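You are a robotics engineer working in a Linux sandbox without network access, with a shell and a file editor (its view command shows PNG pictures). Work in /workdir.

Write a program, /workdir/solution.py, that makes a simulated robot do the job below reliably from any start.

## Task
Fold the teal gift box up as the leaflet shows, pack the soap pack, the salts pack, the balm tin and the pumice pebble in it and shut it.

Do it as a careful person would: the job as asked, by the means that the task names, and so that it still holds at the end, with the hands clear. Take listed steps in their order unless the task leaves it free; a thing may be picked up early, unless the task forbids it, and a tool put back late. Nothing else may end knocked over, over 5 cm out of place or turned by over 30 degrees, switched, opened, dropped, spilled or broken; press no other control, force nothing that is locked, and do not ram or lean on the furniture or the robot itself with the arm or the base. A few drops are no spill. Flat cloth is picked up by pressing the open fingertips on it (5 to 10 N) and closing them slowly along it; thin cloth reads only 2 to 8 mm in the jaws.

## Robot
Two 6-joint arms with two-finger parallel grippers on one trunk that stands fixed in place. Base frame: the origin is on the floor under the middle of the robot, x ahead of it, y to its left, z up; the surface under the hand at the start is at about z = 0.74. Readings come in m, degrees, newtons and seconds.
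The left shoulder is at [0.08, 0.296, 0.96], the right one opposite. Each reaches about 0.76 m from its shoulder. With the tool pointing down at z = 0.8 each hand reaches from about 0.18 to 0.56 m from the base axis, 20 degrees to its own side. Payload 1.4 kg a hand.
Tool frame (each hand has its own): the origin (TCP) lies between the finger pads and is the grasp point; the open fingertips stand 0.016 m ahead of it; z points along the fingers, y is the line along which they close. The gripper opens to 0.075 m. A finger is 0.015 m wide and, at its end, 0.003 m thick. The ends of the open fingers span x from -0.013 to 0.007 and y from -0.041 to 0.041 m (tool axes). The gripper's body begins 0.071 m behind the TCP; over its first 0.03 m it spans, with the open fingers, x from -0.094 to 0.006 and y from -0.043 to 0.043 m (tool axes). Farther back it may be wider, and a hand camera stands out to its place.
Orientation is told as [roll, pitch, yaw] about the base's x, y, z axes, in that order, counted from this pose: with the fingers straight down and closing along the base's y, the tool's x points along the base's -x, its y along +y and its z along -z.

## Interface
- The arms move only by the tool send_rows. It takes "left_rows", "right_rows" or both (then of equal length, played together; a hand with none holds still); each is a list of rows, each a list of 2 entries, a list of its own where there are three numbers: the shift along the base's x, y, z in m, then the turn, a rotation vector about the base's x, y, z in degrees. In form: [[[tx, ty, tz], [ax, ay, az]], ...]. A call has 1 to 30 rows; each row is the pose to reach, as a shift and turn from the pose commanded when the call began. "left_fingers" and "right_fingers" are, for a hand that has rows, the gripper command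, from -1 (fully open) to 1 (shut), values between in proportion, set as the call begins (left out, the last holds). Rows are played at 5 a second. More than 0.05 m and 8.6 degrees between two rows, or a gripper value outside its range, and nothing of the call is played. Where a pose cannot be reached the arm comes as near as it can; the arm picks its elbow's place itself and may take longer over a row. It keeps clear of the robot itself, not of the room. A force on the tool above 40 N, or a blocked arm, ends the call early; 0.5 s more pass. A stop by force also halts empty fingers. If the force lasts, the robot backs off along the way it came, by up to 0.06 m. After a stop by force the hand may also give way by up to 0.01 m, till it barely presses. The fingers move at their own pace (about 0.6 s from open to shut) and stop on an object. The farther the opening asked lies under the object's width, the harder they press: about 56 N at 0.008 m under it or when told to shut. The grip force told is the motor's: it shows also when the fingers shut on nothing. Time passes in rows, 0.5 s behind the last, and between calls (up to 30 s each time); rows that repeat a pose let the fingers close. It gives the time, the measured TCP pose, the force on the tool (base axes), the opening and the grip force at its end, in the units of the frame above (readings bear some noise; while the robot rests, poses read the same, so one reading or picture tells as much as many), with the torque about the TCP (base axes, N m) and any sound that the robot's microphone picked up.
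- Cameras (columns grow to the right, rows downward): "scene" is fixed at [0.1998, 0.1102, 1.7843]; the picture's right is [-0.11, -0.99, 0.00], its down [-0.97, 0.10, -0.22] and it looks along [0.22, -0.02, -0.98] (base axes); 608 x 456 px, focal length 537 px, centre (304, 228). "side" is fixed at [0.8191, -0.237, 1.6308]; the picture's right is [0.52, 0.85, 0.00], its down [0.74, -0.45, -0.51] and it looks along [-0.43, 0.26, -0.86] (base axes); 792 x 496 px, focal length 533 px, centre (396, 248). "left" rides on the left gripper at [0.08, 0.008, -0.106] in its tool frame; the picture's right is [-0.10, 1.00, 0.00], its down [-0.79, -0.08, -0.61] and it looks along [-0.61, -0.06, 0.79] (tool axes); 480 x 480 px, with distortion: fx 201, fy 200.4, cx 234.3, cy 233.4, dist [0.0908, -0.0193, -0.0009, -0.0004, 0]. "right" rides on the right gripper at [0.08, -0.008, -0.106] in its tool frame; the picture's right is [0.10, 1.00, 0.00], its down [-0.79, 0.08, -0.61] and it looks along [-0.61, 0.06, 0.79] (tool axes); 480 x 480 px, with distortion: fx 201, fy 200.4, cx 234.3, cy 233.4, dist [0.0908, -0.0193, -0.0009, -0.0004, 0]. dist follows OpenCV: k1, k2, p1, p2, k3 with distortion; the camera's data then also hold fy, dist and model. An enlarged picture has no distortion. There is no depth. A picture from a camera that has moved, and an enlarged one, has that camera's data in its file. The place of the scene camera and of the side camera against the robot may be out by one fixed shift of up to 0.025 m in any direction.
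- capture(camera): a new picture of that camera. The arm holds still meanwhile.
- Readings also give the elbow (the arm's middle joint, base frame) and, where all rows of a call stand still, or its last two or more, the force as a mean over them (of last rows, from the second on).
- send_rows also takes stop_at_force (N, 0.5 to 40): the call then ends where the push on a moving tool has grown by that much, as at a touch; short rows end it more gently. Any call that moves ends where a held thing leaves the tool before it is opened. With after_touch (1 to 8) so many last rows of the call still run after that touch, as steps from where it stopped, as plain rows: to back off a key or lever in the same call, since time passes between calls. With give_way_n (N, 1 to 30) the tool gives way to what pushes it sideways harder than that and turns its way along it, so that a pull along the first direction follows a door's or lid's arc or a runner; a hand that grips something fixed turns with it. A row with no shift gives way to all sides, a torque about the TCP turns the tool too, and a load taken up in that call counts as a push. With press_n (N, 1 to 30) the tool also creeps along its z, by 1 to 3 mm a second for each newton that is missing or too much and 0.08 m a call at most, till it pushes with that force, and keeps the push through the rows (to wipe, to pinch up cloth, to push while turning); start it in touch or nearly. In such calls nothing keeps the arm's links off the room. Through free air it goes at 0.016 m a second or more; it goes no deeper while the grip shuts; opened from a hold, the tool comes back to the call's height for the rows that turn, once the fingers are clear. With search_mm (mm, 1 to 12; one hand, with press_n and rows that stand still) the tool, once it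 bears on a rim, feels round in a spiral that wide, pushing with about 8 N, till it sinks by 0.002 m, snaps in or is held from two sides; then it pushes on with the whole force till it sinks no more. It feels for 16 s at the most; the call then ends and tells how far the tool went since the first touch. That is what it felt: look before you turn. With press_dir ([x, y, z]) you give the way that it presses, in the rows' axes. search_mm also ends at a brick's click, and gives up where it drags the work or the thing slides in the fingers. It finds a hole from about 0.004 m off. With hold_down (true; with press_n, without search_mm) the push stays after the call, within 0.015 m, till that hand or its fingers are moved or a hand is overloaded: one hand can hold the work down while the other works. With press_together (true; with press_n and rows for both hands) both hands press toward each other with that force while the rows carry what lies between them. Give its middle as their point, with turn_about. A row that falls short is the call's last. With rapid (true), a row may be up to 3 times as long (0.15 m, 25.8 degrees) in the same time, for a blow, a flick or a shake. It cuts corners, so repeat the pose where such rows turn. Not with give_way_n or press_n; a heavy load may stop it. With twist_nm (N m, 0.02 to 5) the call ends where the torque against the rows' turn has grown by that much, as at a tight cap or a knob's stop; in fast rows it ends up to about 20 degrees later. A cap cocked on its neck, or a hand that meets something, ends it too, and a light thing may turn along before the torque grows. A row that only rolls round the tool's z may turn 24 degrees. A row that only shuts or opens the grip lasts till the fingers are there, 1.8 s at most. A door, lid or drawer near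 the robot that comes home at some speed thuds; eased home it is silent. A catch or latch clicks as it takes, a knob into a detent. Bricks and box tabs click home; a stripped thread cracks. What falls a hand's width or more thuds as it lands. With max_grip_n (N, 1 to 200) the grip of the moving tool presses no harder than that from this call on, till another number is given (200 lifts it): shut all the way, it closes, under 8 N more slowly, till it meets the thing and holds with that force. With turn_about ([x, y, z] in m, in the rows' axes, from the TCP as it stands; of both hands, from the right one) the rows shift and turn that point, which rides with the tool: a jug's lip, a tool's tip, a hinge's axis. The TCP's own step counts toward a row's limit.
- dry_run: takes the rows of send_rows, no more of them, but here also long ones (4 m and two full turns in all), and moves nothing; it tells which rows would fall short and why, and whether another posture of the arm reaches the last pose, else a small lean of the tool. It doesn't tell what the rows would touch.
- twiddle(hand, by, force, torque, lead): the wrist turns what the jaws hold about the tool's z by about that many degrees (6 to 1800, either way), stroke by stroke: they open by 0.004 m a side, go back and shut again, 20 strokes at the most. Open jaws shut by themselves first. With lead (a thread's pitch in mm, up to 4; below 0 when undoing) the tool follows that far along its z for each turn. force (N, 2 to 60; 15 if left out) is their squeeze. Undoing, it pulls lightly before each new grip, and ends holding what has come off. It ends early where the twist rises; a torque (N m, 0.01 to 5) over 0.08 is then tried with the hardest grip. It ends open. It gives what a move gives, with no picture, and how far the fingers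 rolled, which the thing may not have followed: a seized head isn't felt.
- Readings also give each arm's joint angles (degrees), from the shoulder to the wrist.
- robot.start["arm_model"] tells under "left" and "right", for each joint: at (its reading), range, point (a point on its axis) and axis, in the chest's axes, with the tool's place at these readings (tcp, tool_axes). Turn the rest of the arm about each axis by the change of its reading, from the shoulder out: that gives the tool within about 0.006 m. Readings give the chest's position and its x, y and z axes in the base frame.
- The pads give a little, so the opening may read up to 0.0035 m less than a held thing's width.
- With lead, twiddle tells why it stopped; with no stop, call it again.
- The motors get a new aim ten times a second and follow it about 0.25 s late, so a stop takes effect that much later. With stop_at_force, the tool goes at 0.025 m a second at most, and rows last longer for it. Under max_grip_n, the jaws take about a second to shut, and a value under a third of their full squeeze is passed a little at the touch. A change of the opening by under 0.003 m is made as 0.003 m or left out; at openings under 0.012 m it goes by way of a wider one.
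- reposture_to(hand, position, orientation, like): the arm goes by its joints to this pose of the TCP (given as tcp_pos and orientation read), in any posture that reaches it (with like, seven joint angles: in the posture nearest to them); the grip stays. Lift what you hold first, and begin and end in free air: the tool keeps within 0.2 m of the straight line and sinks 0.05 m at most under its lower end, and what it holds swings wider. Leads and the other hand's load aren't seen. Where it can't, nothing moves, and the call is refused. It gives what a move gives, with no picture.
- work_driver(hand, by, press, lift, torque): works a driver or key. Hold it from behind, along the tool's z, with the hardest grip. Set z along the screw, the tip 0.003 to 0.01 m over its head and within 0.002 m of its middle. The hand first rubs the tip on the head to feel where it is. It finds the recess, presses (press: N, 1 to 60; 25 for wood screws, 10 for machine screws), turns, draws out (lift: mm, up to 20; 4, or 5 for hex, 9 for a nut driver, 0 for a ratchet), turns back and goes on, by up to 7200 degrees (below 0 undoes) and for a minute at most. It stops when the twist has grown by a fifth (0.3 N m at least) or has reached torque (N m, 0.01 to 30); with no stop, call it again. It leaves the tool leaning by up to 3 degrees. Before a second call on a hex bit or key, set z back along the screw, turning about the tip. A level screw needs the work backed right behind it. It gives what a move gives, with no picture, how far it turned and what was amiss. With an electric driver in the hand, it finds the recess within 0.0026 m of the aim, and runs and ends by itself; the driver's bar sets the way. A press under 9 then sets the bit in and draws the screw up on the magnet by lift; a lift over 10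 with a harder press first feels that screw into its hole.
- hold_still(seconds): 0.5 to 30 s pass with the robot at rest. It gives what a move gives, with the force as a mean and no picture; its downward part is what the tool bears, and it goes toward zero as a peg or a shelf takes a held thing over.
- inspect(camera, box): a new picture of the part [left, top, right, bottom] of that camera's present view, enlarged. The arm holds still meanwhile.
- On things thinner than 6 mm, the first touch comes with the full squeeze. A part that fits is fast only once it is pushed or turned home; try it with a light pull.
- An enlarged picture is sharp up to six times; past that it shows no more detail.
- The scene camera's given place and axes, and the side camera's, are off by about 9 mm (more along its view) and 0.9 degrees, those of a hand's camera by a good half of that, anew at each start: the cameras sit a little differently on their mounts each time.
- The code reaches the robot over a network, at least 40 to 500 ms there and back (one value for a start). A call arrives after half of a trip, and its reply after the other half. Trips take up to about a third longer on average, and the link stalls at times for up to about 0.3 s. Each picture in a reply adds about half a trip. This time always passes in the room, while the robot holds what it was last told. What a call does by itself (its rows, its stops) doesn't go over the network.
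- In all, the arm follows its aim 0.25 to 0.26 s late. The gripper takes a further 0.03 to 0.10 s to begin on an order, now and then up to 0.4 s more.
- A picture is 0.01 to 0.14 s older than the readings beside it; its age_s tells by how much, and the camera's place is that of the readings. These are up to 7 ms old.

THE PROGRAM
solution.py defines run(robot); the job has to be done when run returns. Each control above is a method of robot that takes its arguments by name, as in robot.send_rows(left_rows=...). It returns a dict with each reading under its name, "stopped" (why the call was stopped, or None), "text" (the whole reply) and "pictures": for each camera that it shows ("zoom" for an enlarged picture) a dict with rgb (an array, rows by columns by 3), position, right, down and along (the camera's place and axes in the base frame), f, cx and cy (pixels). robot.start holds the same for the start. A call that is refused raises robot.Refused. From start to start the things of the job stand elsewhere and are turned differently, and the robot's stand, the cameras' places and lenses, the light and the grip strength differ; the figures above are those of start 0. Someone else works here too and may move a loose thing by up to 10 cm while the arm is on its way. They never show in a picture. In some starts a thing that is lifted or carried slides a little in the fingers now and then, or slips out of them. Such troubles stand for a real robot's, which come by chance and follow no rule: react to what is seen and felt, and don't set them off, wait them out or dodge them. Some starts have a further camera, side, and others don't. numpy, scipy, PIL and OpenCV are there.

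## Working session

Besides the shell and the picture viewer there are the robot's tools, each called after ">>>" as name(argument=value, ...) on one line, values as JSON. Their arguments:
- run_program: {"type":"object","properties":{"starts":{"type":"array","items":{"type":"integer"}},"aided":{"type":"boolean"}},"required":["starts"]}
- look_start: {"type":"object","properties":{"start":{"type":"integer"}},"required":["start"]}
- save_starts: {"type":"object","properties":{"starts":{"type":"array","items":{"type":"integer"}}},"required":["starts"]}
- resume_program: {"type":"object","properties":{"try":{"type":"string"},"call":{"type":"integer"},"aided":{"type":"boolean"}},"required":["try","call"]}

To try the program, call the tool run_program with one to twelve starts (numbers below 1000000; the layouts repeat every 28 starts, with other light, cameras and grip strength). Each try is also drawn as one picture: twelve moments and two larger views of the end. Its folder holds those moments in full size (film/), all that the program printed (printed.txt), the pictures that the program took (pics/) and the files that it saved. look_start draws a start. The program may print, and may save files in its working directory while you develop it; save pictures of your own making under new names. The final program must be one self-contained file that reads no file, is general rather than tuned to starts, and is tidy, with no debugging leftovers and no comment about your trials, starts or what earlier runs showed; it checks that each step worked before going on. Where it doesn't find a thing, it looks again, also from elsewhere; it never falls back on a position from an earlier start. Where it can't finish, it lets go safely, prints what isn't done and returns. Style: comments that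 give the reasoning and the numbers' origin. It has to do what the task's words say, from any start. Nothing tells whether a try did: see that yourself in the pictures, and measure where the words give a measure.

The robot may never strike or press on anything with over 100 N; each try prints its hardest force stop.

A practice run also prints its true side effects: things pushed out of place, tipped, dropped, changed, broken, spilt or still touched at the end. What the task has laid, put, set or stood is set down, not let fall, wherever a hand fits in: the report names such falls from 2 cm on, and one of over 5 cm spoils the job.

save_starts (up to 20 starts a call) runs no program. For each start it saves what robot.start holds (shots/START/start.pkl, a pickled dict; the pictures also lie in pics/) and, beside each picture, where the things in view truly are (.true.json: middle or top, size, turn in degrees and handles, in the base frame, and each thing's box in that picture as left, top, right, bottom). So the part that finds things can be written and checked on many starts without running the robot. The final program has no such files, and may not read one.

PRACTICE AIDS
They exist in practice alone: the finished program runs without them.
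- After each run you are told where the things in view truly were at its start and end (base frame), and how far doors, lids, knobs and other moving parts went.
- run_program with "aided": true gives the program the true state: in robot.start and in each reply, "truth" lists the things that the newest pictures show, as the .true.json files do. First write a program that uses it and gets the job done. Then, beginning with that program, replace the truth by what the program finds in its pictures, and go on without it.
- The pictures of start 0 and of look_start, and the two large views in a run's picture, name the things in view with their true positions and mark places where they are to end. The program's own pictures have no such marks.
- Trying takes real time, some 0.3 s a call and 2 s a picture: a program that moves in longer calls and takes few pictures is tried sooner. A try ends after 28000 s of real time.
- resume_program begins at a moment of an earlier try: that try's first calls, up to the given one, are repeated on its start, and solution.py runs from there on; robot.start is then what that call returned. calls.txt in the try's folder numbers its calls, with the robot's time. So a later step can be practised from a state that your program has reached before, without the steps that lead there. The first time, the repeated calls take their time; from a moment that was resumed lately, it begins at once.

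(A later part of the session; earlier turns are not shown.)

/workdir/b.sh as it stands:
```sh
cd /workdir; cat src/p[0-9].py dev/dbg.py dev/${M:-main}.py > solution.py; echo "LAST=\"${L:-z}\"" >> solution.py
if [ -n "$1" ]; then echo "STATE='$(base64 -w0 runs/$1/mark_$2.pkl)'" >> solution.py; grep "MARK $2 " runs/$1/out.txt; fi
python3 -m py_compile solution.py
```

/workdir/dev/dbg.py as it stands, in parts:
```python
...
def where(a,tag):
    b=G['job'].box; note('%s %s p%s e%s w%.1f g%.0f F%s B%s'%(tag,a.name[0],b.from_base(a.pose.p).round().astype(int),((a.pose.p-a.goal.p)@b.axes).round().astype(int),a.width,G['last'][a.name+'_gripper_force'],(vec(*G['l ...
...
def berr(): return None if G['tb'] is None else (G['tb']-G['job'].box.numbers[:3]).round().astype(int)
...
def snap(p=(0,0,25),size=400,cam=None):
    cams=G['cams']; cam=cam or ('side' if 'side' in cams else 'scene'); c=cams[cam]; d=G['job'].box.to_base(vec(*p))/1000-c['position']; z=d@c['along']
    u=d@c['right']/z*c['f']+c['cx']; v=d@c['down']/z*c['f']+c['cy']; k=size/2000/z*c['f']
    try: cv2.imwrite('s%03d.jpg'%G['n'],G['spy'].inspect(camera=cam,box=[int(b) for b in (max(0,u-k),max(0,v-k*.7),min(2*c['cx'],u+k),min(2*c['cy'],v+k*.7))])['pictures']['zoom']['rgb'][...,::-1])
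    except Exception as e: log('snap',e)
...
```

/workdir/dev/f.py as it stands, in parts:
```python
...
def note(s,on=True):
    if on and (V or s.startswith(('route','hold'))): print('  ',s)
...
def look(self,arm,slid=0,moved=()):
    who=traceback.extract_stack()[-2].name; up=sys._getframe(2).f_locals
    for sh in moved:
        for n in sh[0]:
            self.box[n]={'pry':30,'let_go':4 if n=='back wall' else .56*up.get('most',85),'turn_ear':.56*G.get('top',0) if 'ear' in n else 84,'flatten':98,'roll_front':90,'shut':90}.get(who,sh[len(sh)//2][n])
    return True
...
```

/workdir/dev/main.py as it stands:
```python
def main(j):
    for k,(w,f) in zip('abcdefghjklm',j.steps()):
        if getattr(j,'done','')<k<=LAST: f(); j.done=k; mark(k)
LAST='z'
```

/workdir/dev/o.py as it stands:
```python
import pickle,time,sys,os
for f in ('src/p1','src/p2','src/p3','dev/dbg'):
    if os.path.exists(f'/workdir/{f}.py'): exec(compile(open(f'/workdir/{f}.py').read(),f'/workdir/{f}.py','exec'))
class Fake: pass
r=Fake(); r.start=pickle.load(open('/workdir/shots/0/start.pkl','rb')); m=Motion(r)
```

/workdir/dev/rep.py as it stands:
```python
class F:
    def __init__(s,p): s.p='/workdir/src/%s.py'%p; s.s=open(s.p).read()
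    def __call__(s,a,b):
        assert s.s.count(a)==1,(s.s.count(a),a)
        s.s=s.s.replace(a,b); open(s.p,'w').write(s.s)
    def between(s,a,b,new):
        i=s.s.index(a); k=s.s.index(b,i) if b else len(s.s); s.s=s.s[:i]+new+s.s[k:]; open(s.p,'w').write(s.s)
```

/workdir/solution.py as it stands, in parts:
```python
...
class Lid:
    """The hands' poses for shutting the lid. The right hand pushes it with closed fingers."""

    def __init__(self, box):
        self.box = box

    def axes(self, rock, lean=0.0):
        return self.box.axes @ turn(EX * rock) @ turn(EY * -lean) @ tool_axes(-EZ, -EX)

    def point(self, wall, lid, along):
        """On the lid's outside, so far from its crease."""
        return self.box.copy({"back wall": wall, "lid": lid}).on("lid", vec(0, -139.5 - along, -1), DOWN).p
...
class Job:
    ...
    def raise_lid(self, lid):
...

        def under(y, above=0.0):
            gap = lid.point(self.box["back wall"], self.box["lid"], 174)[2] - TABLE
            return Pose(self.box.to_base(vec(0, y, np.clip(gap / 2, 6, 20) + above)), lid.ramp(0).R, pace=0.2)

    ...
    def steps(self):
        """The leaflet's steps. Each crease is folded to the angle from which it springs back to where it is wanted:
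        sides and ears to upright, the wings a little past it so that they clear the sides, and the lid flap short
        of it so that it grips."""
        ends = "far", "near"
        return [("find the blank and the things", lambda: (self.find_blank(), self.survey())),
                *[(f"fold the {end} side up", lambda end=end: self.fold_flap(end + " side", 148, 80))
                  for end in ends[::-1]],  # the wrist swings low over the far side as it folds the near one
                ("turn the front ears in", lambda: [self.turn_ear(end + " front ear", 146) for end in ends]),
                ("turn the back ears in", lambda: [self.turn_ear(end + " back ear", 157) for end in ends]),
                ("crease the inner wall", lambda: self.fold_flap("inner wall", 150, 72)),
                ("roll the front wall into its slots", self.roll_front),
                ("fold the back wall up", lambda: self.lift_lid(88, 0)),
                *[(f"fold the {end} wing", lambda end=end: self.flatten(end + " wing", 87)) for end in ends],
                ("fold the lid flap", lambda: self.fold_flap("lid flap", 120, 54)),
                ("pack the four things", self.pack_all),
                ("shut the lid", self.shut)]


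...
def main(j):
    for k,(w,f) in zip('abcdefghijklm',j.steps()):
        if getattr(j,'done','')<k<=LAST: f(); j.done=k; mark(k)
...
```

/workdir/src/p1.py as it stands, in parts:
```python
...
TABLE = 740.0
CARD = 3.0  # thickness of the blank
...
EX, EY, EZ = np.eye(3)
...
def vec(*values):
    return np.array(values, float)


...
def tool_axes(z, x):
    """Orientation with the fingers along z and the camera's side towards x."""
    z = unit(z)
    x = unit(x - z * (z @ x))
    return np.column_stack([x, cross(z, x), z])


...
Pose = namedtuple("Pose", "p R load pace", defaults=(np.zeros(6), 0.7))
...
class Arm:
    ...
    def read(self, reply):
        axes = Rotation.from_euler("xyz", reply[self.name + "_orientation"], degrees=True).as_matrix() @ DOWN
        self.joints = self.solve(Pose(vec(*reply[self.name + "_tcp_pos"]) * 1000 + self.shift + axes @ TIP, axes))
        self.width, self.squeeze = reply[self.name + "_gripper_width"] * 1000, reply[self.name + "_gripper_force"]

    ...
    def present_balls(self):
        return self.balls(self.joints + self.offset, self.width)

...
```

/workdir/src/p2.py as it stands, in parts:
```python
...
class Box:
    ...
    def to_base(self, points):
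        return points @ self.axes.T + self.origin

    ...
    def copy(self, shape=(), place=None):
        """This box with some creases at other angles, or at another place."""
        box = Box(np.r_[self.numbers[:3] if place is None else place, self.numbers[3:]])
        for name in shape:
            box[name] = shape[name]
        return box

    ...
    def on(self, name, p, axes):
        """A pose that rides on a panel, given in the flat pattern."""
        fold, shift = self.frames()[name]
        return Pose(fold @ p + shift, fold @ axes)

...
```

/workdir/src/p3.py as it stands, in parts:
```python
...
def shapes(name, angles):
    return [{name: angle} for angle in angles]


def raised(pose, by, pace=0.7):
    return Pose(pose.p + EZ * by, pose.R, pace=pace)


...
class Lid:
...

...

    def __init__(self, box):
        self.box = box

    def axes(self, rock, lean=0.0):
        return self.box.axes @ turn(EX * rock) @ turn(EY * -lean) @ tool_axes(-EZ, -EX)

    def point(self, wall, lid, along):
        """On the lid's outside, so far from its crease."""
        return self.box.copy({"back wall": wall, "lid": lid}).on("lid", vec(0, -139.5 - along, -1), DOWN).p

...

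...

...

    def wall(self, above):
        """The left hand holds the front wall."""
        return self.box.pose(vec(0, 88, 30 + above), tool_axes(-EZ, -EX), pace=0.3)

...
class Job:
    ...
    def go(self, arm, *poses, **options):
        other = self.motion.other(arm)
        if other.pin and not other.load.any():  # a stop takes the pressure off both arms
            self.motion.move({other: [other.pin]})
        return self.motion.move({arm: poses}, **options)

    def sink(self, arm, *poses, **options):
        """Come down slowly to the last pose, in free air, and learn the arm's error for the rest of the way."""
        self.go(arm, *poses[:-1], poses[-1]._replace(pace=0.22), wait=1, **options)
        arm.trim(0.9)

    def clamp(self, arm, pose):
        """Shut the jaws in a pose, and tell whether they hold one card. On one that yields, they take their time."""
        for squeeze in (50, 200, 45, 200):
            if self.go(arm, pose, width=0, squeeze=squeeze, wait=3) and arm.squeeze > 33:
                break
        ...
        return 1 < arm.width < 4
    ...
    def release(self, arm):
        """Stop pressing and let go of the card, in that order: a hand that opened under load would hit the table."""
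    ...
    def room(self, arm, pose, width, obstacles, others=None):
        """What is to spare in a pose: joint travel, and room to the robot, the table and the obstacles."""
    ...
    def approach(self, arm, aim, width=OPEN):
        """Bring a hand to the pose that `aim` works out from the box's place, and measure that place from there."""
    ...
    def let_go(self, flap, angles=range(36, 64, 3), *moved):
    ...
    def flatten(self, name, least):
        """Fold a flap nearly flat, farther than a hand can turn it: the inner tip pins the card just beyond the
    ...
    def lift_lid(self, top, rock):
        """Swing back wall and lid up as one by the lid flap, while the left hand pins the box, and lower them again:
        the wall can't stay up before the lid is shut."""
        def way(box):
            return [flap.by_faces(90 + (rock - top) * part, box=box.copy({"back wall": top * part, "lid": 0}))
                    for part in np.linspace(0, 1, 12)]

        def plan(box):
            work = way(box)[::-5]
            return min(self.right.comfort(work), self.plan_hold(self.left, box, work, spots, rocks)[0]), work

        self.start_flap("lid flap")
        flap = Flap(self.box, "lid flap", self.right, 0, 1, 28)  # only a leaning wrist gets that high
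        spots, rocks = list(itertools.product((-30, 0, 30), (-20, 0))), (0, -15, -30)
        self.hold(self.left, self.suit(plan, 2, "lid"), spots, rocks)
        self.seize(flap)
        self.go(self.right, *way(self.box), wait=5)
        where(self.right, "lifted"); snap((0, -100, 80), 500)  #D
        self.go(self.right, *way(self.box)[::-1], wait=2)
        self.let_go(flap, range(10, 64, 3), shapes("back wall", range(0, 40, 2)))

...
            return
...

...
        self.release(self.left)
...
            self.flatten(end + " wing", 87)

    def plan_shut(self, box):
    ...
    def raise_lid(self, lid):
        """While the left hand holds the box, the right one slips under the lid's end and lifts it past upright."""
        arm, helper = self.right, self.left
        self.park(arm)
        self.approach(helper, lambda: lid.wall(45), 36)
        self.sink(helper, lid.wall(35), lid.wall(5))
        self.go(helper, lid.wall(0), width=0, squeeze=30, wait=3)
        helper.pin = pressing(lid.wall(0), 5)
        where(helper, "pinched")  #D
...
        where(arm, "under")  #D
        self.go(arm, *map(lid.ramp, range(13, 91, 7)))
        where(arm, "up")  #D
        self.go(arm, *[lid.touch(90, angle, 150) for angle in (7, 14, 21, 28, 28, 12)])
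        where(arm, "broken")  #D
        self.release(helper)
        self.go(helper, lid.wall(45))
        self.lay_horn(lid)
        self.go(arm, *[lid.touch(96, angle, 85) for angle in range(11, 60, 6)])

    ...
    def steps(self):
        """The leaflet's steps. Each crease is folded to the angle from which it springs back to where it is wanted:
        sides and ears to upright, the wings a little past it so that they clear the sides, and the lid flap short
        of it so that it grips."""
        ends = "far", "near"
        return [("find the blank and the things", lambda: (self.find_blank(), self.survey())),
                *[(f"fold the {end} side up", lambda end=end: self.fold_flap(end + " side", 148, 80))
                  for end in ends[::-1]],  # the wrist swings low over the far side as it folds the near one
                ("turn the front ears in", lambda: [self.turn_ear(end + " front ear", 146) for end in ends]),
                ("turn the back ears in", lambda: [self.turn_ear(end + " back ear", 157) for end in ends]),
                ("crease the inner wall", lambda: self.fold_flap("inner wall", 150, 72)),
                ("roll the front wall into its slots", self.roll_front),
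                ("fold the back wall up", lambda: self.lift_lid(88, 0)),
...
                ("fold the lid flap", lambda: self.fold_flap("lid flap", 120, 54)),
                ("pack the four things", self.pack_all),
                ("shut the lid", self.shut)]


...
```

```bash
cd /workdir; cat > /tmp/e.py <<'E'
exec(open('/workdir/dev/rep.py').read()); rep=F('p3')
rep('''    def wall(self, above):
        """The left hand holds''','''    def wing(self, wall, angle, width=CARD, depth=20.0):
        """The far wing's end on the lower pad, so deep in the jaws. The fingers lean as far as the wrist lets them,
        so they lie along the lid only when it stands at SLANT."""
        end, slanted = (self.box.copy({"back wall": each, "lid": 0, "far wing": angle})
                        .on("far wing", vec(119, -297, 0), tool_axes(EY, -EX)) for each in (wall, self.SLANT))
        return Pose(end.p + slanted.R @ vec(0, width / 2, depth), slanted.R, pace=0.4)

    def under(self, x, y, above=0.0, width=0.0):
        """The lower fingertip halfway between the table and the end of the open lid, which floats a little."""
        height = np.clip((self.point(self.box["back wall"], self.box["lid"], 165)[2] - TABLE) / 2, 6, 20)
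        axes = self.axes(90 - self.SLANT)
        return Pose(self.box.to_base(vec(x, y, height + above)) + axes[:, 1] * width / 2, axes, pace=0.2)

    def wall(self, above):
        """The left hand holds''')
rep('''    """The hands' poses for shutting the lid. The right hand pushes it with closed fingers."""

''','''    """The hands' poses at the lid. The right hand pushes it shut with closed fingers."""

    SLANT = 35.0

''')
rep.between('''        def under(y, above=0.0):''','''        where(arm, "under")''','''        self.approach(arm, lambda: lid.under(0, -345, 55), 0)
        self.sink(arm, lid.under(0, -335, 35), lid.under(0, -335, 10))
        self.go(arm, lid.under(0, -328), lid.under(0, -300), wait=1)
''')
rep('''        where(helper, "pinched")  #D

''','''        where(helper, "pinched")  #D
''')
rep('''        self.let_go(flap, range(10, 64, 3), shapes("back wall", range(0, 40, 2)))
        self.release(self.left)
''','''        self.let_go(flap, range(10, 64, 3), shapes("back wall", range(0, 40, 2)))

    def twist_wing(self):
        """Start the far wing, whose short edge a stroke of the stretched arm often loses. With the lid floating and
        the box pinned, the jaws can take its end by the faces instead, and roll."""
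        arm, lid, wide = self.right, Lid(self.box), 44
        obstacles, others = self.obstacles(self.box, ["lid"]), self.left.present_balls()
        work = lid.under(119, -325, 45, wide), lid.under(119, -315, 8, wide), lid.wing(lid.SLANT, 0), lid.wing(lid.SLANT, 66)
        note("twist %s" % [round(self.room(arm, pose, wide, obstacles, others)) for pose in work])  #D
        if not self.left.pin or min(self.room(arm, pose, wide, obstacles, others) for pose in work) < 0:
            return
        self.approach(arm, lambda: lid.under(119, -325, 45, wide), wide)
        self.sink(arm, lid.under(119, -320, 30, wide), lid.under(119, -315, 10, wide))
        self.go(arm, lid.under(119, -310, 0, wide), lid.under(119, -283, 0, wide))
        where(arm, "scoop")  #D
        self.go(arm, *[lid.wing(wall, 0, wide) for wall in np.linspace(14, lid.SLANT, 4)])
        self.go(arm, lid.wing(lid.SLANT, 0, 14), width=14, wait=2)
        if self.clamp(arm, lid.wing(lid.SLANT, 0)):
            where(arm, "wing held")  #D
            self.go(arm, *[lid.wing(lid.SLANT, angle) for angle in range(11, 67, 11)], wait=3)
            where(arm, "twisted"); snap((100, -260, 110), 300)  #D
        self.go(arm, lid.wing(lid.SLANT, 33))
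        self.go(arm, *[lid.wing(wall, 33, 24) for wall in np.linspace(lid.SLANT, 8, 4)], width=24)
        self.go(arm, lid.wing(5, 33, 24, -25), raised(lid.wing(5, 33, 24, -35), 30))
        self.look(arm, 5, [shapes("back wall", range(0, 30, 2)), shapes("far wing", range(0, 46, 3))])
        note("after twist B%s" % berr())  #D

    def fold_wings(self):
        self.twist_wing()
        self.release(self.left)
        for end in ("far", "near"):
            self.flatten(end + " wing", 87)
''')
rep('''                *[(f"fold the {end} wing", lambda end=end: self.flatten(end + " wing", 87)) for end in ends],
''','''                ("fold the lid's wings", self.fold_wings),
''')
E
python3 /tmp/e.py; sed -i "s/abcdefghijklm/abcdefghjklm/" dev/main.py; cat ff.sh dev/f.py
```

```text
cd /workdir; export OPENBLAS_NUM_THREADS=1; (python3 dev/f.py $(seq 0 ${1:-1} 13) > /tmp/f1 2>&1 & python3 dev/f.py $(seq 14 ${1:-1} 27) > /tmp/f2 2>&1; wait); cat /tmp/f1 /tmp/f2 | tr -s ' ' | tr -d "'" | cut -c1-170 > /tmp/f; grep -E '^[0-9]+ ' /tmp/f; grep -vE '^[0-9]+ ' /tmp/f | sed 's/slack.*//' | sort | uniq -c | sort -rn | head -20
# offline kinematic run: python3 dev/f.py START...   (no physics, no pictures)
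exec(open('/workdir/dev/o.py').read()); exec(open('/workdir/dev/main.py').read())
import json; G["an"]={}
def log(*a): pass
VERBOSE=V='-v' in sys.argv
def note(s,on=True):
    if on and (V or s.startswith(('route','hold'))): print('  ',s)
tip=where=snap=mark=keep=seen=lambda *a,**k:None
def play(self,tracks,width=None,squeeze=200,wait=0):
    for a,t in tracks.items():
        sl=min(a.slack(q) for q,_ in t); cl=min(a.clearance(q+a.wound(q,l),a.width,self.other(a).present_balls()) for q,l in t[::2])
        if sl<-1 or cl<-3: print('   !!',[f.name+':%d'%f.lineno for f in traceback.extract_stack() if f.name not in('go','move','play','main','<module>')],'slack %.0f clear %.0f'%(sl,cl))
        a.joints=a.aim=a.command=t[-1][0]; a.squeeze=50; a.load=t[-1][1]
        if width is not None: a.width=max(width,48 if squeeze==GENTLE and width==0 else 2.5)
    G['t']+=(len(t)+wait)/5+.8; return True
Motion.play=play
def look(self,arm,slid=0,moved=()):
    who=traceback.extract_stack()[-2].name; up=sys._getframe(2).f_locals
    for sh in moved:
        for n in sh[0]:
            self.box[n]={'pry':30,'let_go':4 if n=='back wall' else .56*up.get('most',85),'turn_ear':.56*G.get('top',0) if 'ear' in n else 84,'flatten':98,'roll_front':90,'shut':90}.get(who,sh[len(sh)//2][n])
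    return True
Job.dwell=lambda s:None; Sight.take=lambda *a:None; Sight.update=lambda *a:0; Sight.matched=1
def find_things(*a): return {} if a[-1] is True else G['job'].things
_g=Job.gather_front
def gf(s,f): _g(s,f); s.motion.clicks+=2; return True
Job.gather_front=gf
_c=Job.carry
def carry(s,p): G['cs']=G.get('cs','')+' %s%s'%(sys._getframe(1).f_locals.get('what'),p.astype(int)); _c(s,p)
Job.carry=carry; Job.look=look; Job.bite=lambda s,f,p:(f.dip,0)
for s in [int(a) for a in sys.argv[1:] if a.isdigit()]:
    r.start=pickle.load(open(f'shots/{s}/start.pkl','rb')); j=G['job']=Job(r); T={}; G['t']=0; G['packed']=set(); G['cs']=''
    for cam in('scene','side','left','right'):
        for k in (s,s+28):
            if os.path.exists(f:=f'shots/{k}/pics/000_{cam}.true.json'): T.update({t['name']:t for t in json.load(open(f))['things']})
    def fb():
        j.park(*j.arms); j.box.numbers[:3]=truebox({'truth':T.values()})[0]; j.back=j.box.numbers[0]+215; j.edge={0:202,1:213,5:257,6:270,7:255,13:205,14:267,15:319,22:258,25:309}.get(s,j.box.numbers[0]-185-s%4*15)
    def sv(): j.stand_clear(); j.things={n:Sighting(0,vec(*T[n]['centre'][:2],.74)*1000,T[n]['yaw']) for n in THINGS if n in T and n not in G['packed']}
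    j.find_blank=fb; j.survey=sv
    try: main(j); print(s,'ok',j.edge,j.box.numbers[:3],'T%.0f'%G['t'],G.pop('cs',''))
    except GiveUp as e: print(s,'GIVEUP',e,j.edge,j.box.numbers[:3])
```

```bash
cd /workdir; sed -i "s/^Job.dwell=lambda s:None;/Sight.sees_lid_down=lambda s:True; Job.dwell=lambda s:None;/; s/'pry':30,/'pry':30,'twist_wing':6 if n=='back wall' else 32,/; s/4 if n=='back wall' else .56/6 if n=='back wall' else .56/; s/s.startswith(('route','hold'))/s.startswith(('route','hold','twist'))/" dev/f.py; ./ff.sh 2 | cut -c1-150
```

```text
0 ok 202 [406. 85. -6.] T673 inner wall[406 85 -6]
2 ok 165.0 [406. 50. -6.] T689 front wall[406 50 -6]
4 ok 256.0 [406. 50. -6.] T726 near side[392 50 -13] far side[406 50 0] front wall[406 50 -6]
6 ok 270 [406. 85. 7.] T720 far side[406 85 0] near wing[406 85 7]
8 ok 285.0 [448. 50. 0.] T748 near side[406 50 -6] far side[406 50 0] front wall[406 50 -6] near wing[448 50 0]
10 ok 264.0 [406. 50. -6.] T722 far side[406 50 0] inner wall[406 15 -6] front wall[406 50 -6]
12 ok 305.0 [420. 50. 0.] T731 near side[420 15 -13] far side[392 50 -6] near wing[420 50 0]
14 ok 267 [406. 50. -6.] T748 near side[406 -20 -6] far side[392 -20 0] front wall[406 15 -13] near wing[406 50 -6]
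16 ok 242.0 [406. 85. -13.] T712 far side[406 85 -6] near wing[406 50 0] lid[406 85 -13]
18 ok 267.0 [406. 50. -6.] T723 near side[406 50 -6] far side[406 50 0] front wall[406 50 -6]
20 ok 299.0 [462. 50. -13.] T726 far side[406 50 0] front wall[406 50 -6] near wing[462 50 -13]
22 ok 258 [406. 50. -6.] T696 front wall[406 50 -6]
24 ok 309.0 [392. 50. 7.] T748 near side[420 85 -6] far side[406 50 0] front wall[406 50 -6] near wing[392 50 7]
26 ok 266.0 [406. 50. -6.] T722 near side[406 50 -6] far side[406 50 0] front wall[406 50 -6]
      7  !! [fold_wings:877, flatten:625] 
      4  twist [18, 25, 25, 25]
      3  !! [fold_wings:877, flatten:629] 
      3  !! [fold_wings:877, flatten:628] 
      3  !! [<lambda>:1146, fold_flap:597, seize:567, pry:538, hover:529, approach:310, travel:246] 
      1  twist [3, 12, 18, 25]
      1  twist [26, 25, 25, 25]
      1  twist [25, 5, 25, 26]
      1  twist [25, 0, 25, 26]
      1  twist [21, 25, 25, 25]
      1  twist [18, 9, 25, 25]
      1  twist [18, 8, 25, 25]
      1  twist [18, 6, 25, 25]
      1  twist [18, 2, 25, 25]
      1  twist [18, 18, 25, 25]
      1  !! [pack_all:1125, pack:1058] 
      1  !! [pack_all:1125, pack:1046, pick:1034] 
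      1  !! [pack_all:1125, pack:1046, pick:1032] 
      1  !! [pack_all:1125, pack:1046, pick:1031, sink:191] 
      1  !! [pack_all:1125, pack:1046, pick:1014, travel:246] 
```

```bash
cd /workdir; grep '!!' /tmp/f | sed 's/.*, \([a-z]*:[0-9]*\)\]/\1/' | sort | uniq -c | cut -c1-60 | head -24; ./b.sh
```

```text
      1 flatten:625 slack -1 clear 202
      1 flatten:625 slack -1 clear 204
      1 flatten:625 slack -1 clear 216
      1 flatten:625 slack -2 clear 211
      1 flatten:625 slack -2 clear 222
      1 flatten:625 slack -2 clear 229
      1 flatten:625 slack -3 clear 236
      1 flatten:628 slack -3 clear 166
      1 flatten:628 slack -3 clear 183
      1 flatten:628 slack -4 clear 194
      1 flatten:629 slack -3 clear 166
      1 flatten:629 slack -3 clear 183
      1 flatten:629 slack -4 clear 194
      1 pack:1058 slack -2 clear 208
      1 pick:1032 slack -2 clear 218
      1 pick:1034 slack -2 clear 216
      1 sink:191 slack -2 clear 222
      1 travel:246 slack -2 clear 128
      1 travel:246 slack -3 clear 154
      1 travel:246 slack -3 clear 181
      1 travel:246 slack -4 clear 182
```

>>> run_program(starts=[29,31,33,34,39,43,45,46,47,49,51,53], aided=true)

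```text
start 29: the program ran to its end; ended at 1288 s after 630 calls; force stops 0; side effects: none; picture: runs/090_start29/film.png
truly, at the start (base frame, m): teal gift box middle [0.384, 0.113, 0.741], turned -164.0 degrees; soap pack middle [0.346, 0.401, 0.751], turned 178.0 degrees; teal gift box inside top [0.385, 0.111, 0.743], turned -164.0 degrees; salts pack middle [0.466, -0.288, 0.751], turned 3.0 degrees; balm tin middle [0.368, -0.315, 0.75], turned -84.0 degrees; pumice pebble middle [0.448, 0.451, 0.751], turned -122.0 degrees; teal gift box right back ear middle [0.295, -0.033, 0.741], turned to 0.0 degrees (shut 90.0, open 0.0); teal gift box right front ear middle [0.232, 0.191, 0.741], turned to -0.0 degrees (shut 90.0, open 0.0); teal gift box front wall middle [0.353, 0.224, 0.741], turned to -0.0 degrees (shut 90.0, open 0.0); teal gift box right lid wing middle [0.336, -0.14, 0.741], turned to 0.0 degrees (shut 90.0, open 0.0); teal gift box wall top middle [0.345, 0.25, 0.741], turned to -0.0 degrees (shut 90.0, open 0.0); teal gift box right side middle [0.263, 0.078, 0.741], turned to 0.0 degrees (shut 90.0, open 0.0); teal gift box inner wall middle [0.338, 0.276, 0.741], turned to 0.0 degrees (shut 90.0, open 0.0); teal gift box back wall middle [0.416, 0.001, 0.741], turned to -0.0 degrees (shut 90.0, open 0.0); teal gift box lid middle [0.446, -0.105, 0.741], turned to 0.0 degrees (shut 90.0, open 0.0); teal gift box left front ear middle [0.473, 0.26, 0.741], turned to -0.0 degrees (shut 90.0, open 0.0)
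truly, at the end (base frame, m): teal gift box middle [0.395, -0.029, 0.741], turned 167.0 degrees; soap pack middle [0.44, 0.004, 0.754], turned 167.0 degrees; teal gift box inside top [0.395, -0.031, 0.743], turned 167.0 degrees; salts pack middle [0.425, -0.077, 0.754], turned -12.0 degrees; balm tin middle [0.345, -0.044, 0.753], turned -75.0 degrees; pumice pebble middle [0.361, 0.027, 0.754], turned 166.0 degrees; teal gift box back wall middle [0.374, -0.119, 0.766], turned to 88.6 degrees (shut 90.0, open 0.0); teal gift box right back ear middle [0.302, -0.097, 0.766], turned to 91.2 degrees (shut 90.0, open 0.0); teal gift box left back ear middle [0.448, -0.132, 0.766], turned to 91.2 degrees (shut 90.0, open 0.0)
truly, parts that move: teal gift box right back ear turns from 90 (shut) to 0 (open) degrees: 0 at the start, -22.6 to 155.1 on the way, 91.2 at the end; teal gift box right front ear turns from 90 (shut) to 0 (open) degrees: -0 at the start, -22.2 to 144 on the way, 89.6 at the end; teal gift box front wall turns from 90 (shut) to 0 (open) degrees: -0 at the start, -2 to 90.6 on the way, 89.4 at the end; teal gift box right lid wing turns from 90 (shut) to 0 (open) degrees: 0 at the start, 0 to 152.9 on the way, 89.2 at the end; teal gift box wall top turns from 90 (shut) to 0 (open) degrees: -0 at the start, -0 to 88 on the way, 84.2 at the end; teal gift box right side turns from 90 (shut) to 0 (open) degrees: 0 at the start, 0 to 145.5 on the way, 89.6 at the end; teal gift box inner wall turns from 90 (shut) to 0 (open) degrees: 0 at the start, 0 to 133.9 on the way, 94.9 at the end; teal gift box back wall turns from 90 (shut) to 0 (open) degrees: -0 at the start, -1.5 to 90.6 on the way, 88.6 at the end

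start 31: the program ran to its end; ended at 1248 s after 553 calls; force stops 0; side effects: none; picture: runs/090_start31/film.png
truly, at the start (base frame, m): teal gift box middle [0.45, 0.032, 0.741], turned 160.0 degrees; soap pack middle [0.411, 0.302, 0.751], turned -107.0 degrees; teal gift box inside top [0.449, 0.031, 0.743], turned 160.0 degrees; salts pack middle [0.565, -0.362, 0.751], turned -66.0 degrees; balm tin middle [0.365, -0.398, 0.75], turned 103.0 degrees; pumice pebble middle [0.524, 0.317, 0.751], turned 170.0 degrees; teal gift box right side middle [0.332, 0.075, 0.741], turned to 0.0 degrees (shut 90.0, open 0.0); teal gift box right front ear middle [0.372, 0.186, 0.741], turned to -0.0 degrees (shut 90.0, open 0.0); teal gift box right lid wing middle [0.262, -0.144, 0.741], turned to 0.0 degrees (shut 90.0, open 0.0); teal gift box lid middle [0.372, -0.18, 0.741], turned to 0.0 degrees (shut 90.0, open 0.0); teal gift box right back ear middle [0.292, -0.033, 0.741], turned to 0.0 degrees (shut 90.0, open 0.0); teal gift box lid flap middle [0.336, -0.28, 0.741], turned to 0.0 degrees (shut 90.0, open 0.0); teal gift box back wall middle [0.41, -0.076, 0.741], turned to -0.0 degrees (shut 90.0, open 0.0); teal gift box front wall middle [0.49, 0.141, 0.741], turned to -0.0 degrees (shut 90.0, open 0.0); teal gift box wall top middle [0.499, 0.167, 0.741], turned to -0.0 degrees (shut 90.0, open 0.0); teal gift box inner wall middle [0.508, 0.192, 0.741], turned to 0.0 degrees (shut 90.0, open 0.0)
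truly, at the end (base frame, m): teal gift box middle [0.408, 0.073, 0.741], turned -177.0 degrees; soap pack middle [0.445, 0.108, 0.754], turned -179.0 degrees; teal gift box inside top [0.408, 0.071, 0.743], turned -177.0 degrees; salts pack middle [0.449, 0.033, 0.754], turned 3.0 degrees; balm tin middle [0.363, 0.03, 0.753], turned -174.0 degrees; pumice pebble middle [0.367, 0.101, 0.754], turned -176.0 degrees; teal gift box right front ear middle [0.33, 0.157, 0.766], turned to 89.6 degrees (shut 90.0, open 0.0); teal gift box wall top middle [0.403, 0.161, 0.79], turned to 84.7 degrees (shut 90.0, open 0.0); teal gift box front wall middle [0.403, 0.164, 0.766], turned to 89.4 degrees (shut 90.0, open 0.0); teal gift box inner wall middle [0.403, 0.157, 0.767], turned to 94.4 degrees (shut 90.0, open 0.0); teal gift box lid flap middle [0.403, 0.153, 0.763], turned to 85.4 degrees (shut 90.0, open 0.0); teal gift box left front ear middle [0.475, 0.165, 0.766], turned to 89.6 degrees (shut 90.0, open 0.0)
truly, parts that move: teal gift box right side turns from 90 (shut) to 0 (open) degrees: 0 at the start, 0 to 144.1 on the way, 89.6 at the end; teal gift box right front ear turns from 90 (shut) to 0 (open) degrees: -0 at the start, -18.4 to 141 on the way, 89.6 at the end; teal gift box right lid wing turns from 90 (shut) to 0 (open) degrees: 0 at the start, 0 to 157.8 on the way, 94 at the end; teal gift box lid turns from 90 (shut) to 0 (open) degrees: 0 at the start, -2 to 94.6 on the way, 91.7 at the end; teal gift box right back ear turns from 90 (shut) to 0 (open) degrees: 0 at the start, -18.8 to 154 on the way, 90.3 at the end; teal gift box lid flap turns from 90 (shut) to 0 (open) degrees: 0 at the start, 0 to 114.7 on the way, 85.4 at the end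; teal gift box back wall turns from 90 (shut) to 0 (open) degrees: -0 at the start, -1.8 to 90.6 on the way, 90.5 at the end; teal gift box front wall turns from 90 (shut) to 0 (open) degrees: -0 at the start, -0.9 to 90.7 on the way, 89.4 at the end

start 33: the program ran to its end; ended at 1449 s after 651 calls; force stops 1, the hardest at 40 N; side effects: none; picture: runs/090_start33/film.png
truly, at the start (base frame, m): teal gift box middle [0.491, 0.063, 0.741], turned 160.0 degrees; soap pack middle [0.351, 0.33, 0.751], turned -59.0 degrees; teal gift box inside top [0.49, 0.061, 0.743], turned 160.0 degrees; salts pack middle [0.509, -0.359, 0.751], turned -1.0 degrees; balm tin middle [0.416, -0.412, 0.75], turned 127.0 degrees; pumice pebble middle [0.503, 0.363, 0.751], turned -136.0 degrees; teal gift box right side middle [0.373, 0.105, 0.741], turned to 0.0 degrees (shut 90.0, open 0.0); teal gift box right front ear middle [0.412, 0.216, 0.741], turned to -0.0 degrees (shut 90.0, open 0.0); teal gift box right lid wing middle [0.305, -0.114, 0.741], turned to 0.0 degrees (shut 90.0, open 0.0); teal gift box right back ear middle [0.334, -0.003, 0.741], turned to 0.0 degrees (shut 90.0, open 0.0); teal gift box front wall middle [0.53, 0.172, 0.741], turned to -0.0 degrees (shut 90.0, open 0.0); teal gift box lid middle [0.415, -0.15, 0.741], turned to 0.0 degrees (shut 90.0, open 0.0); teal gift box wall top middle [0.539, 0.198, 0.741], turned to -0.0 degrees (shut 90.0, open 0.0); teal gift box inner wall middle [0.548, 0.223, 0.741], turned to 0.0 degrees (shut 90.0, open 0.0); teal gift box lid flap middle [0.379, -0.25, 0.741], turned to 0.0 degrees (shut 90.0, open 0.0); teal gift box back wall middle [0.452, -0.046, 0.741], turned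 to -0.0 degrees (shut 90.0, open 0.0)
truly, at the end (base frame, m): teal gift box middle [0.403, 0.072, 0.741], turned -170.0 degrees; soap pack middle [0.438, 0.111, 0.754], turned 10.0 degrees; teal gift box inside top [0.403, 0.071, 0.743], turned -170.0 degrees; salts pack middle [0.451, 0.043, 0.754], turned 10.0 degrees; balm tin middle [0.37, 0.025, 0.753], turned -122.0 degrees; pumice pebble middle [0.357, 0.097, 0.754], turned -169.0 degrees; teal gift box wall top middle [0.387, 0.159, 0.79], turned to 86.0 degrees (shut 90.0, open 0.0); teal gift box right front ear middle [0.316, 0.146, 0.766], turned to 89.6 degrees (shut 90.0, open 0.0); teal gift box front wall middle [0.387, 0.163, 0.766], turned to 89.4 degrees (shut 90.0, open 0.0); teal gift box inner wall middle [0.388, 0.156, 0.766], turned to 93.1 degrees (shut 90.0, open 0.0); teal gift box lid flap middle [0.389, 0.151, 0.764], turned to 85.7 degrees (shut 90.0, open 0.0); teal gift box left front ear middle [0.458, 0.172, 0.766], turned to 89.6 degrees (shut 90.0, open 0.0)
truly, parts that move: teal gift box right side turns from 90 (shut) to 0 (open) degrees: 0 at the start, 0 to 145.6 on the way, 89.1 at the end; teal gift box right front ear turns from 90 (shut) to 0 (open) degrees: -0 at the start, -22.2 to 143.3 on the way, 89.6 at the end; teal gift box right lid wing turns from 90 (shut) to 0 (open) degrees: 0 at the start, 0 to 157.4 on the way, 93.8 at the end; teal gift box right back ear turns from 90 (shut) to 0 (open) degrees: 0 at the start, -22.7 to 146.9 on the way, 90.2 at the end; teal gift box front wall turns from 90 (shut) to 0 (open) degrees: -0 at the start, -2.9 to 90.6 on the way, 89.4 at the end; teal gift box lid turns from 90 (shut) to 0 (open) degrees: 0 at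 the start, -2.5 to 94.3 on the way, 91.3 at the end; teal gift box wall top turns from 90 (shut) to 0 (open) degrees: -0 at the start, -0 to 89.6 on the way, 86 at the end; teal gift box inner wall turns from 90 (shut) to 0 (open) degrees: 0 at the start, 0 to 122.4 on the way, 93.1 at the end

start 34: the program ran to its end; ended at 1645 s after 816 calls; force stops 4, the hardest at 52 N; side effects: none; picture: runs/090_start34/film.png
truly, at the start (base frame, m): teal gift box middle [0.439, 0.111, 0.741], turned 172.0 degrees; soap pack middle [0.394, 0.403, 0.751], turned 167.0 degrees; teal gift box inside top [0.438, 0.11, 0.743], turned 172.0 degrees; salts pack middle [0.576, -0.344, 0.751], turned 74.0 degrees; balm tin middle [0.412, -0.306, 0.75], turned 6.0 degrees; pumice pebble middle [0.517, 0.365, 0.751], turned -162.0 degrees; teal gift box right lid wing middle [0.291, -0.099, 0.741], turned to 0.0 degrees (shut 90.0, open 0.0); teal gift box right back ear middle [0.298, 0.015, 0.741], turned to 0.0 degrees (shut 90.0, open 0.0); teal gift box right side middle [0.314, 0.129, 0.741], turned to 0.0 degrees (shut 90.0, open 0.0); teal gift box right front ear middle [0.331, 0.246, 0.741], turned to -0.0 degrees (shut 90.0, open 0.0); teal gift box lid middle [0.406, -0.113, 0.741], turned to 0.0 degrees (shut 90.0, open 0.0); teal gift box back wall middle [0.422, -0.003, 0.741], turned to -0.0 degrees (shut 90.0, open 0.0); teal gift box lid flap middle [0.391, -0.218, 0.741], turned to 0.0 degrees (shut 90.0, open 0.0); teal gift box front wall middle [0.455, 0.226, 0.741], turned to -0.0 degrees (shut 90.0, open 0.0); teal gift box wall top middle [0.459, 0.253, 0.741], turned to -0.0 degrees (shut 90.0, open 0.0); teal gift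 box inner wall middle [0.463, 0.28, 0.741], turned to 0.0 degrees (shut 90.0, open 0.0)
truly, at the end (base frame, m): teal gift box middle [0.393, 0.106, 0.741], turned -174.0 degrees; soap pack middle [0.432, 0.144, 0.754], turned -174.0 degrees; teal gift box inside top [0.393, 0.104, 0.743], turned -174.0 degrees; salts pack middle [0.439, 0.071, 0.754], turned 5.0 degrees; balm tin middle [0.352, 0.059, 0.753], turned 73.0 degrees; pumice pebble middle [0.349, 0.132, 0.754], turned -173.0 degrees; teal gift box wall top middle [0.384, 0.194, 0.79], turned to 85.4 degrees (shut 90.0, open 0.0); teal gift box right front ear middle [0.312, 0.186, 0.766], turned to 89.6 degrees (shut 90.0, open 0.0); teal gift box front wall middle [0.384, 0.197, 0.766], turned to 89.4 degrees (shut 90.0, open 0.0); teal gift box inner wall middle [0.384, 0.19, 0.766], turned to 93.8 degrees (shut 90.0, open 0.0); teal gift box lid flap middle [0.385, 0.186, 0.763], turned to 85.5 degrees (shut 90.0, open 0.0); teal gift box left front ear middle [0.456, 0.201, 0.766], turned to 89.6 degrees (shut 90.0, open 0.0); teal gift box right side middle [0.292, 0.096, 0.766], turned to 89.6 degrees (shut 90.0, open 0.0); teal gift box right lid wing middle [0.297, 0.092, 0.767], turned to 92.0 degrees (shut 90.0, open 0.0); teal gift box lid middle [0.394, 0.099, 0.786], turned to 94.3 degrees (shut 90.0, open 0.0)
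truly, parts that move: teal gift box right lid wing turns from 90 (shut) to 0 (open) degrees: 0 at the start, 0 to 154.4 on the way, 92 at the end; teal gift box right back ear turns from 90 (shut) to 0 (open) degrees: 0 at the start, -19.7 to 151.5 on the way, 90.3 at the end; teal gift box right side turns from 90 (shut) to 0 (open) degrees: 0 at the start, 0 to 144.5 on the way, 89.6 at the end; teal gift box right front ear turns from 90 (shut) to 0 (open) degrees: -0 at the start, -19.3 to 141.6 on the way, 89.6 at the end; teal gift box lid turns from 90 (shut) to 0 (open) degrees: 0 at the start, -2.7 to 94.6 on the way, 94.3 at the end; teal gift box back wall turns from 90 (shut) to 0 (open) degrees: -0 at the start, -1.9 to 90.5 on the way, 90.5 at the end; teal gift box lid flap turns from 90 (shut) to 0 (open) degrees: 0 at the start, 0 to 119.9 on the way, 85.5 at the end; teal gift box front wall turns from 90 (shut) to 0 (open) degrees: -0 at the start, -1.5 to 90.6 on the way, 89.4 at the end

start 39: the program ran to its end; ended at 1187 s after 523 calls; force stops 1, the hardest at 59 N; side effects: none; picture: runs/090_start39/film.png
truly, at the start (base frame, m): teal gift box middle [0.484, 0.141, 0.741], turned 170.0 degrees; soap pack middle [0.491, 0.407, 0.751], turned 176.0 degrees; teal gift box inside top [0.484, 0.139, 0.743], turned 170.0 degrees; salts pack middle [0.587, -0.366, 0.751], turned -161.0 degrees; balm tin middle [0.463, -0.362, 0.75], turned 175.0 degrees; pumice pebble middle [0.625, 0.394, 0.751], turned -135.0 degrees; teal gift box right front ear middle [0.382, 0.279, 0.741], turned to -0.0 degrees (shut 90.0, open 0.0); teal gift box lid flap middle [0.425, -0.186, 0.741], turned to 0.0 degrees (shut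 90.0, open 0.0); teal gift box inner wall middle [0.515, 0.308, 0.741], turned to 0.0 degrees (shut 90.0, open 0.0); teal gift box wall top middle [0.51, 0.282, 0.741], turned to -0.0 degrees (shut 90.0, open 0.0); teal gift box right lid wing middle [0.33, -0.064, 0.741], turned to 0.0 degrees (shut 90.0, open 0.0); teal gift box right side middle [0.361, 0.163, 0.741], turned to 0.0 degrees (shut 90.0, open 0.0); teal gift box front wall middle [0.505, 0.255, 0.741], turned to -0.0 degrees (shut 90.0, open 0.0); teal gift box lid middle [0.444, -0.082, 0.741], turned to 0.0 degrees (shut 90.0, open 0.0)
truly, at the end (base frame, m): teal gift box middle [0.378, 0.161, 0.742], turned 163.0 degrees; soap pack middle [0.491, 0.407, 0.751], turned 176.0 degrees; teal gift box inside top [0.377, 0.159, 0.743], turned 163.0 degrees; salts pack middle [0.587, -0.366, 0.751], turned -161.0 degrees; balm tin middle [0.463, -0.362, 0.75], turned 175.0 degrees; pumice pebble middle [0.625, 0.394, 0.751], turned -135.0 degrees; teal gift box right front ear middle [0.333, 0.269, 0.767], turned to 85.0 degrees (shut 90.0, open 0.0); teal gift box wall top middle [0.412, 0.276, 0.783], turned to 41.5 degrees (shut 90.0, open 0.0); teal gift box inner wall middle [0.406, 0.254, 0.793], turned to 70.3 degrees (shut 90.0, open 0.0); teal gift box front wall middle [0.408, 0.263, 0.761], turned to 52.3 degrees (shut 90.0, open 0.0); teal gift box right side middle [0.279, 0.19, 0.766], turned to 86.9 degrees (shut 90.0, open 0.0); teal gift box left front ear middle [0.473, 0.226, 0.766], turned to 86.8 degrees (shut 90.0, open 0.0); teal gift box lid flap middle [0.284, -0.151, 0.757], turned to 50.3 degrees (shut 90.0, open 0.0); teal gift box right back ear middle [0.28, 0.098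, 0.767], turned to 90.7 degrees (shut 90.0, open 0.0); teal gift box left side middle [0.476, 0.131, 0.766], turned to 88.3 degrees (shut 90.0, open 0.0)
truly, parts that move: teal gift box right front ear turns from 90 (shut) to 0 (open) degrees: -0 at the start, -20.6 to 139.1 on the way, 85 at the end; teal gift box lid flap turns from 90 (shut) to 0 (open) degrees: 0 at the start, 0 to 88.7 on the way, 50.3 at the end; teal gift box inner wall turns from 90 (shut) to 0 (open) degrees: 0 at the start, -0.4 to 122.3 on the way, 70.3 at the end; teal gift box wall top turns from 90 (shut) to 0 (open) degrees: -0 at the start, -3.2 to 72.2 on the way, 41.5 at the end; teal gift box right lid wing turns from 90 (shut) to 0 (open) degrees: 0 at the start, 0 to 0.2 on the way, 0.2 at the end; teal gift box right side turns from 90 (shut) to 0 (open) degrees: 0 at the start, 0 to 145 on the way, 86.9 at the end; teal gift box front wall turns from 90 (shut) to 0 (open) degrees: -0 at the start, -1.7 to 90.6 on the way, 52.3 at the end; teal gift box lid turns from 90 (shut) to 0 (open) degrees: 0 at the start, -0.7 to 3.2 on the way, 0.1 at the end

start 43: the program ran to its end; ended at 1525 s after 747 calls; force stops 0; side effects: none; picture: runs/090_start43/film.png
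truly, at the start (base frame, m): teal gift box middle [0.51, 0.094, 0.741], turned -163.0 degrees; soap pack middle [0.426, 0.345, 0.751], turned 59.0 degrees; teal gift box inside top [0.511, 0.092, 0.743], turned -163.0 degrees; salts pack middle [0.568, -0.415, 0.751], turned 105.0 degrees; balm tin middle [0.445, -0.423, 0.75], turned -173.0 degrees; pumice pebble middle [0.581, 0.342, 0.751], turned -160.0 degrees; teal gift box inner wall middle [0.46, 0.256, 0.741], turned to 0.0 degrees (shut 90.0, open 0.0); teal gift box right front ear middle [0.356, 0.169, 0.741], turned to -0.0 degrees (shut 90.0, open 0.0); teal gift box wall top middle [0.468, 0.23, 0.741], turned to -0.0 degrees (shut 90.0, open 0.0); teal gift box front wall middle [0.476, 0.204, 0.741], turned to -0.0 degrees (shut 90.0, open 0.0); teal gift box right lid wing middle [0.468, -0.16, 0.741], turned to 0.0 degrees (shut 90.0, open 0.0)
truly, at the end (base frame, m): teal gift box middle [0.399, 0.049, 0.741], turned 174.0 degrees; soap pack middle [0.497, 0.381, 0.751], turned 56.0 degrees; teal gift box inside top [0.399, 0.048, 0.743], turned 174.0 degrees; salts pack middle [0.445, 0.079, 0.754], turned 175.0 degrees; balm tin middle [0.356, 0.013, 0.753], turned 115.0 degrees; pumice pebble middle [0.361, 0.084, 0.754], turned 174.0 degrees; teal gift box wall top middle [0.409, 0.137, 0.79], turned to 88.0 degrees (shut 90.0, open 0.0); teal gift box inner wall middle [0.408, 0.133, 0.766], turned to 91.1 degrees (shut 90.0, open 0.0); teal gift box left side middle [0.5, 0.039, 0.766], turned to 91.4 degrees (shut 90.0, open 0.0); teal gift box front wall middle [0.409, 0.141, 0.766], turned to 89.4 degrees (shut 90.0, open 0.0); teal gift box left front ear middle [0.48, 0.13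, 0.765], turned to 89.6 degrees (shut 90.0, open 0.0); teal gift box left back ear middle [0.463, -0.05, 0.765], turned to 81.7 degrees (shut 90.0, open 0.0); teal gift box right side middle [0.298, 0.06, 0.766], turned to 89.2 degrees (shut 90.0, open 0.0); teal gift box right front ear middle [0.337, 0.145, 0.766], turned to 89.6 degrees (shut 90.0, open 0.0); teal gift box right back ear middle [0.316, -0.029, 0.766], turned to 92.6 degrees (shut 90.0, open 0.0); teal gift box back wall middle [0.387, -0.066, 0.744], turned to 6.5 degrees (shut 90.0, open 0.0)
truly, parts that move: teal gift box inner wall turns from 90 (shut) to 0 (open) degrees: 0 at the start, 0 to 134.4 on the way, 91.1 at the end; teal gift box right front ear turns from 90 (shut) to 0 (open) degrees: -0 at the start, -22.6 to 140 on the way, 89.6 at the end; teal gift box wall top turns from 90 (shut) to 0 (open) degrees: -0 at the start, -0 to 89.5 on the way, 88 at the end; teal gift box front wall turns from 90 (shut) to 0 (open) degrees: -0 at the start, -1.4 to 90.6 on the way, 89.4 at the end; teal gift box right lid wing turns from 90 (shut) to 0 (open) degrees: 0 at the start, 0 to 156 on the way, 93.5 at the end; teal gift box right side turns from 90 (shut) to 0 (open) degrees: 0 at the start, 0 to 145.7 on the way, 89.2 at the end; teal gift box right back ear turns from 90 (shut) to 0 (open) degrees: 0 at the start, -23 to 156.7 on the way, 92.6 at the end; teal gift box left front ear turns from 90 (shut) to 0 (open) degrees: -0 at the start, -28.6 to 146.1 on the way, 89.6 at the end

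start 45: the program ran to its end; ended at 1434 s after 565 calls; force stops 0; side effects: none; picture: runs/090_start45/film.png
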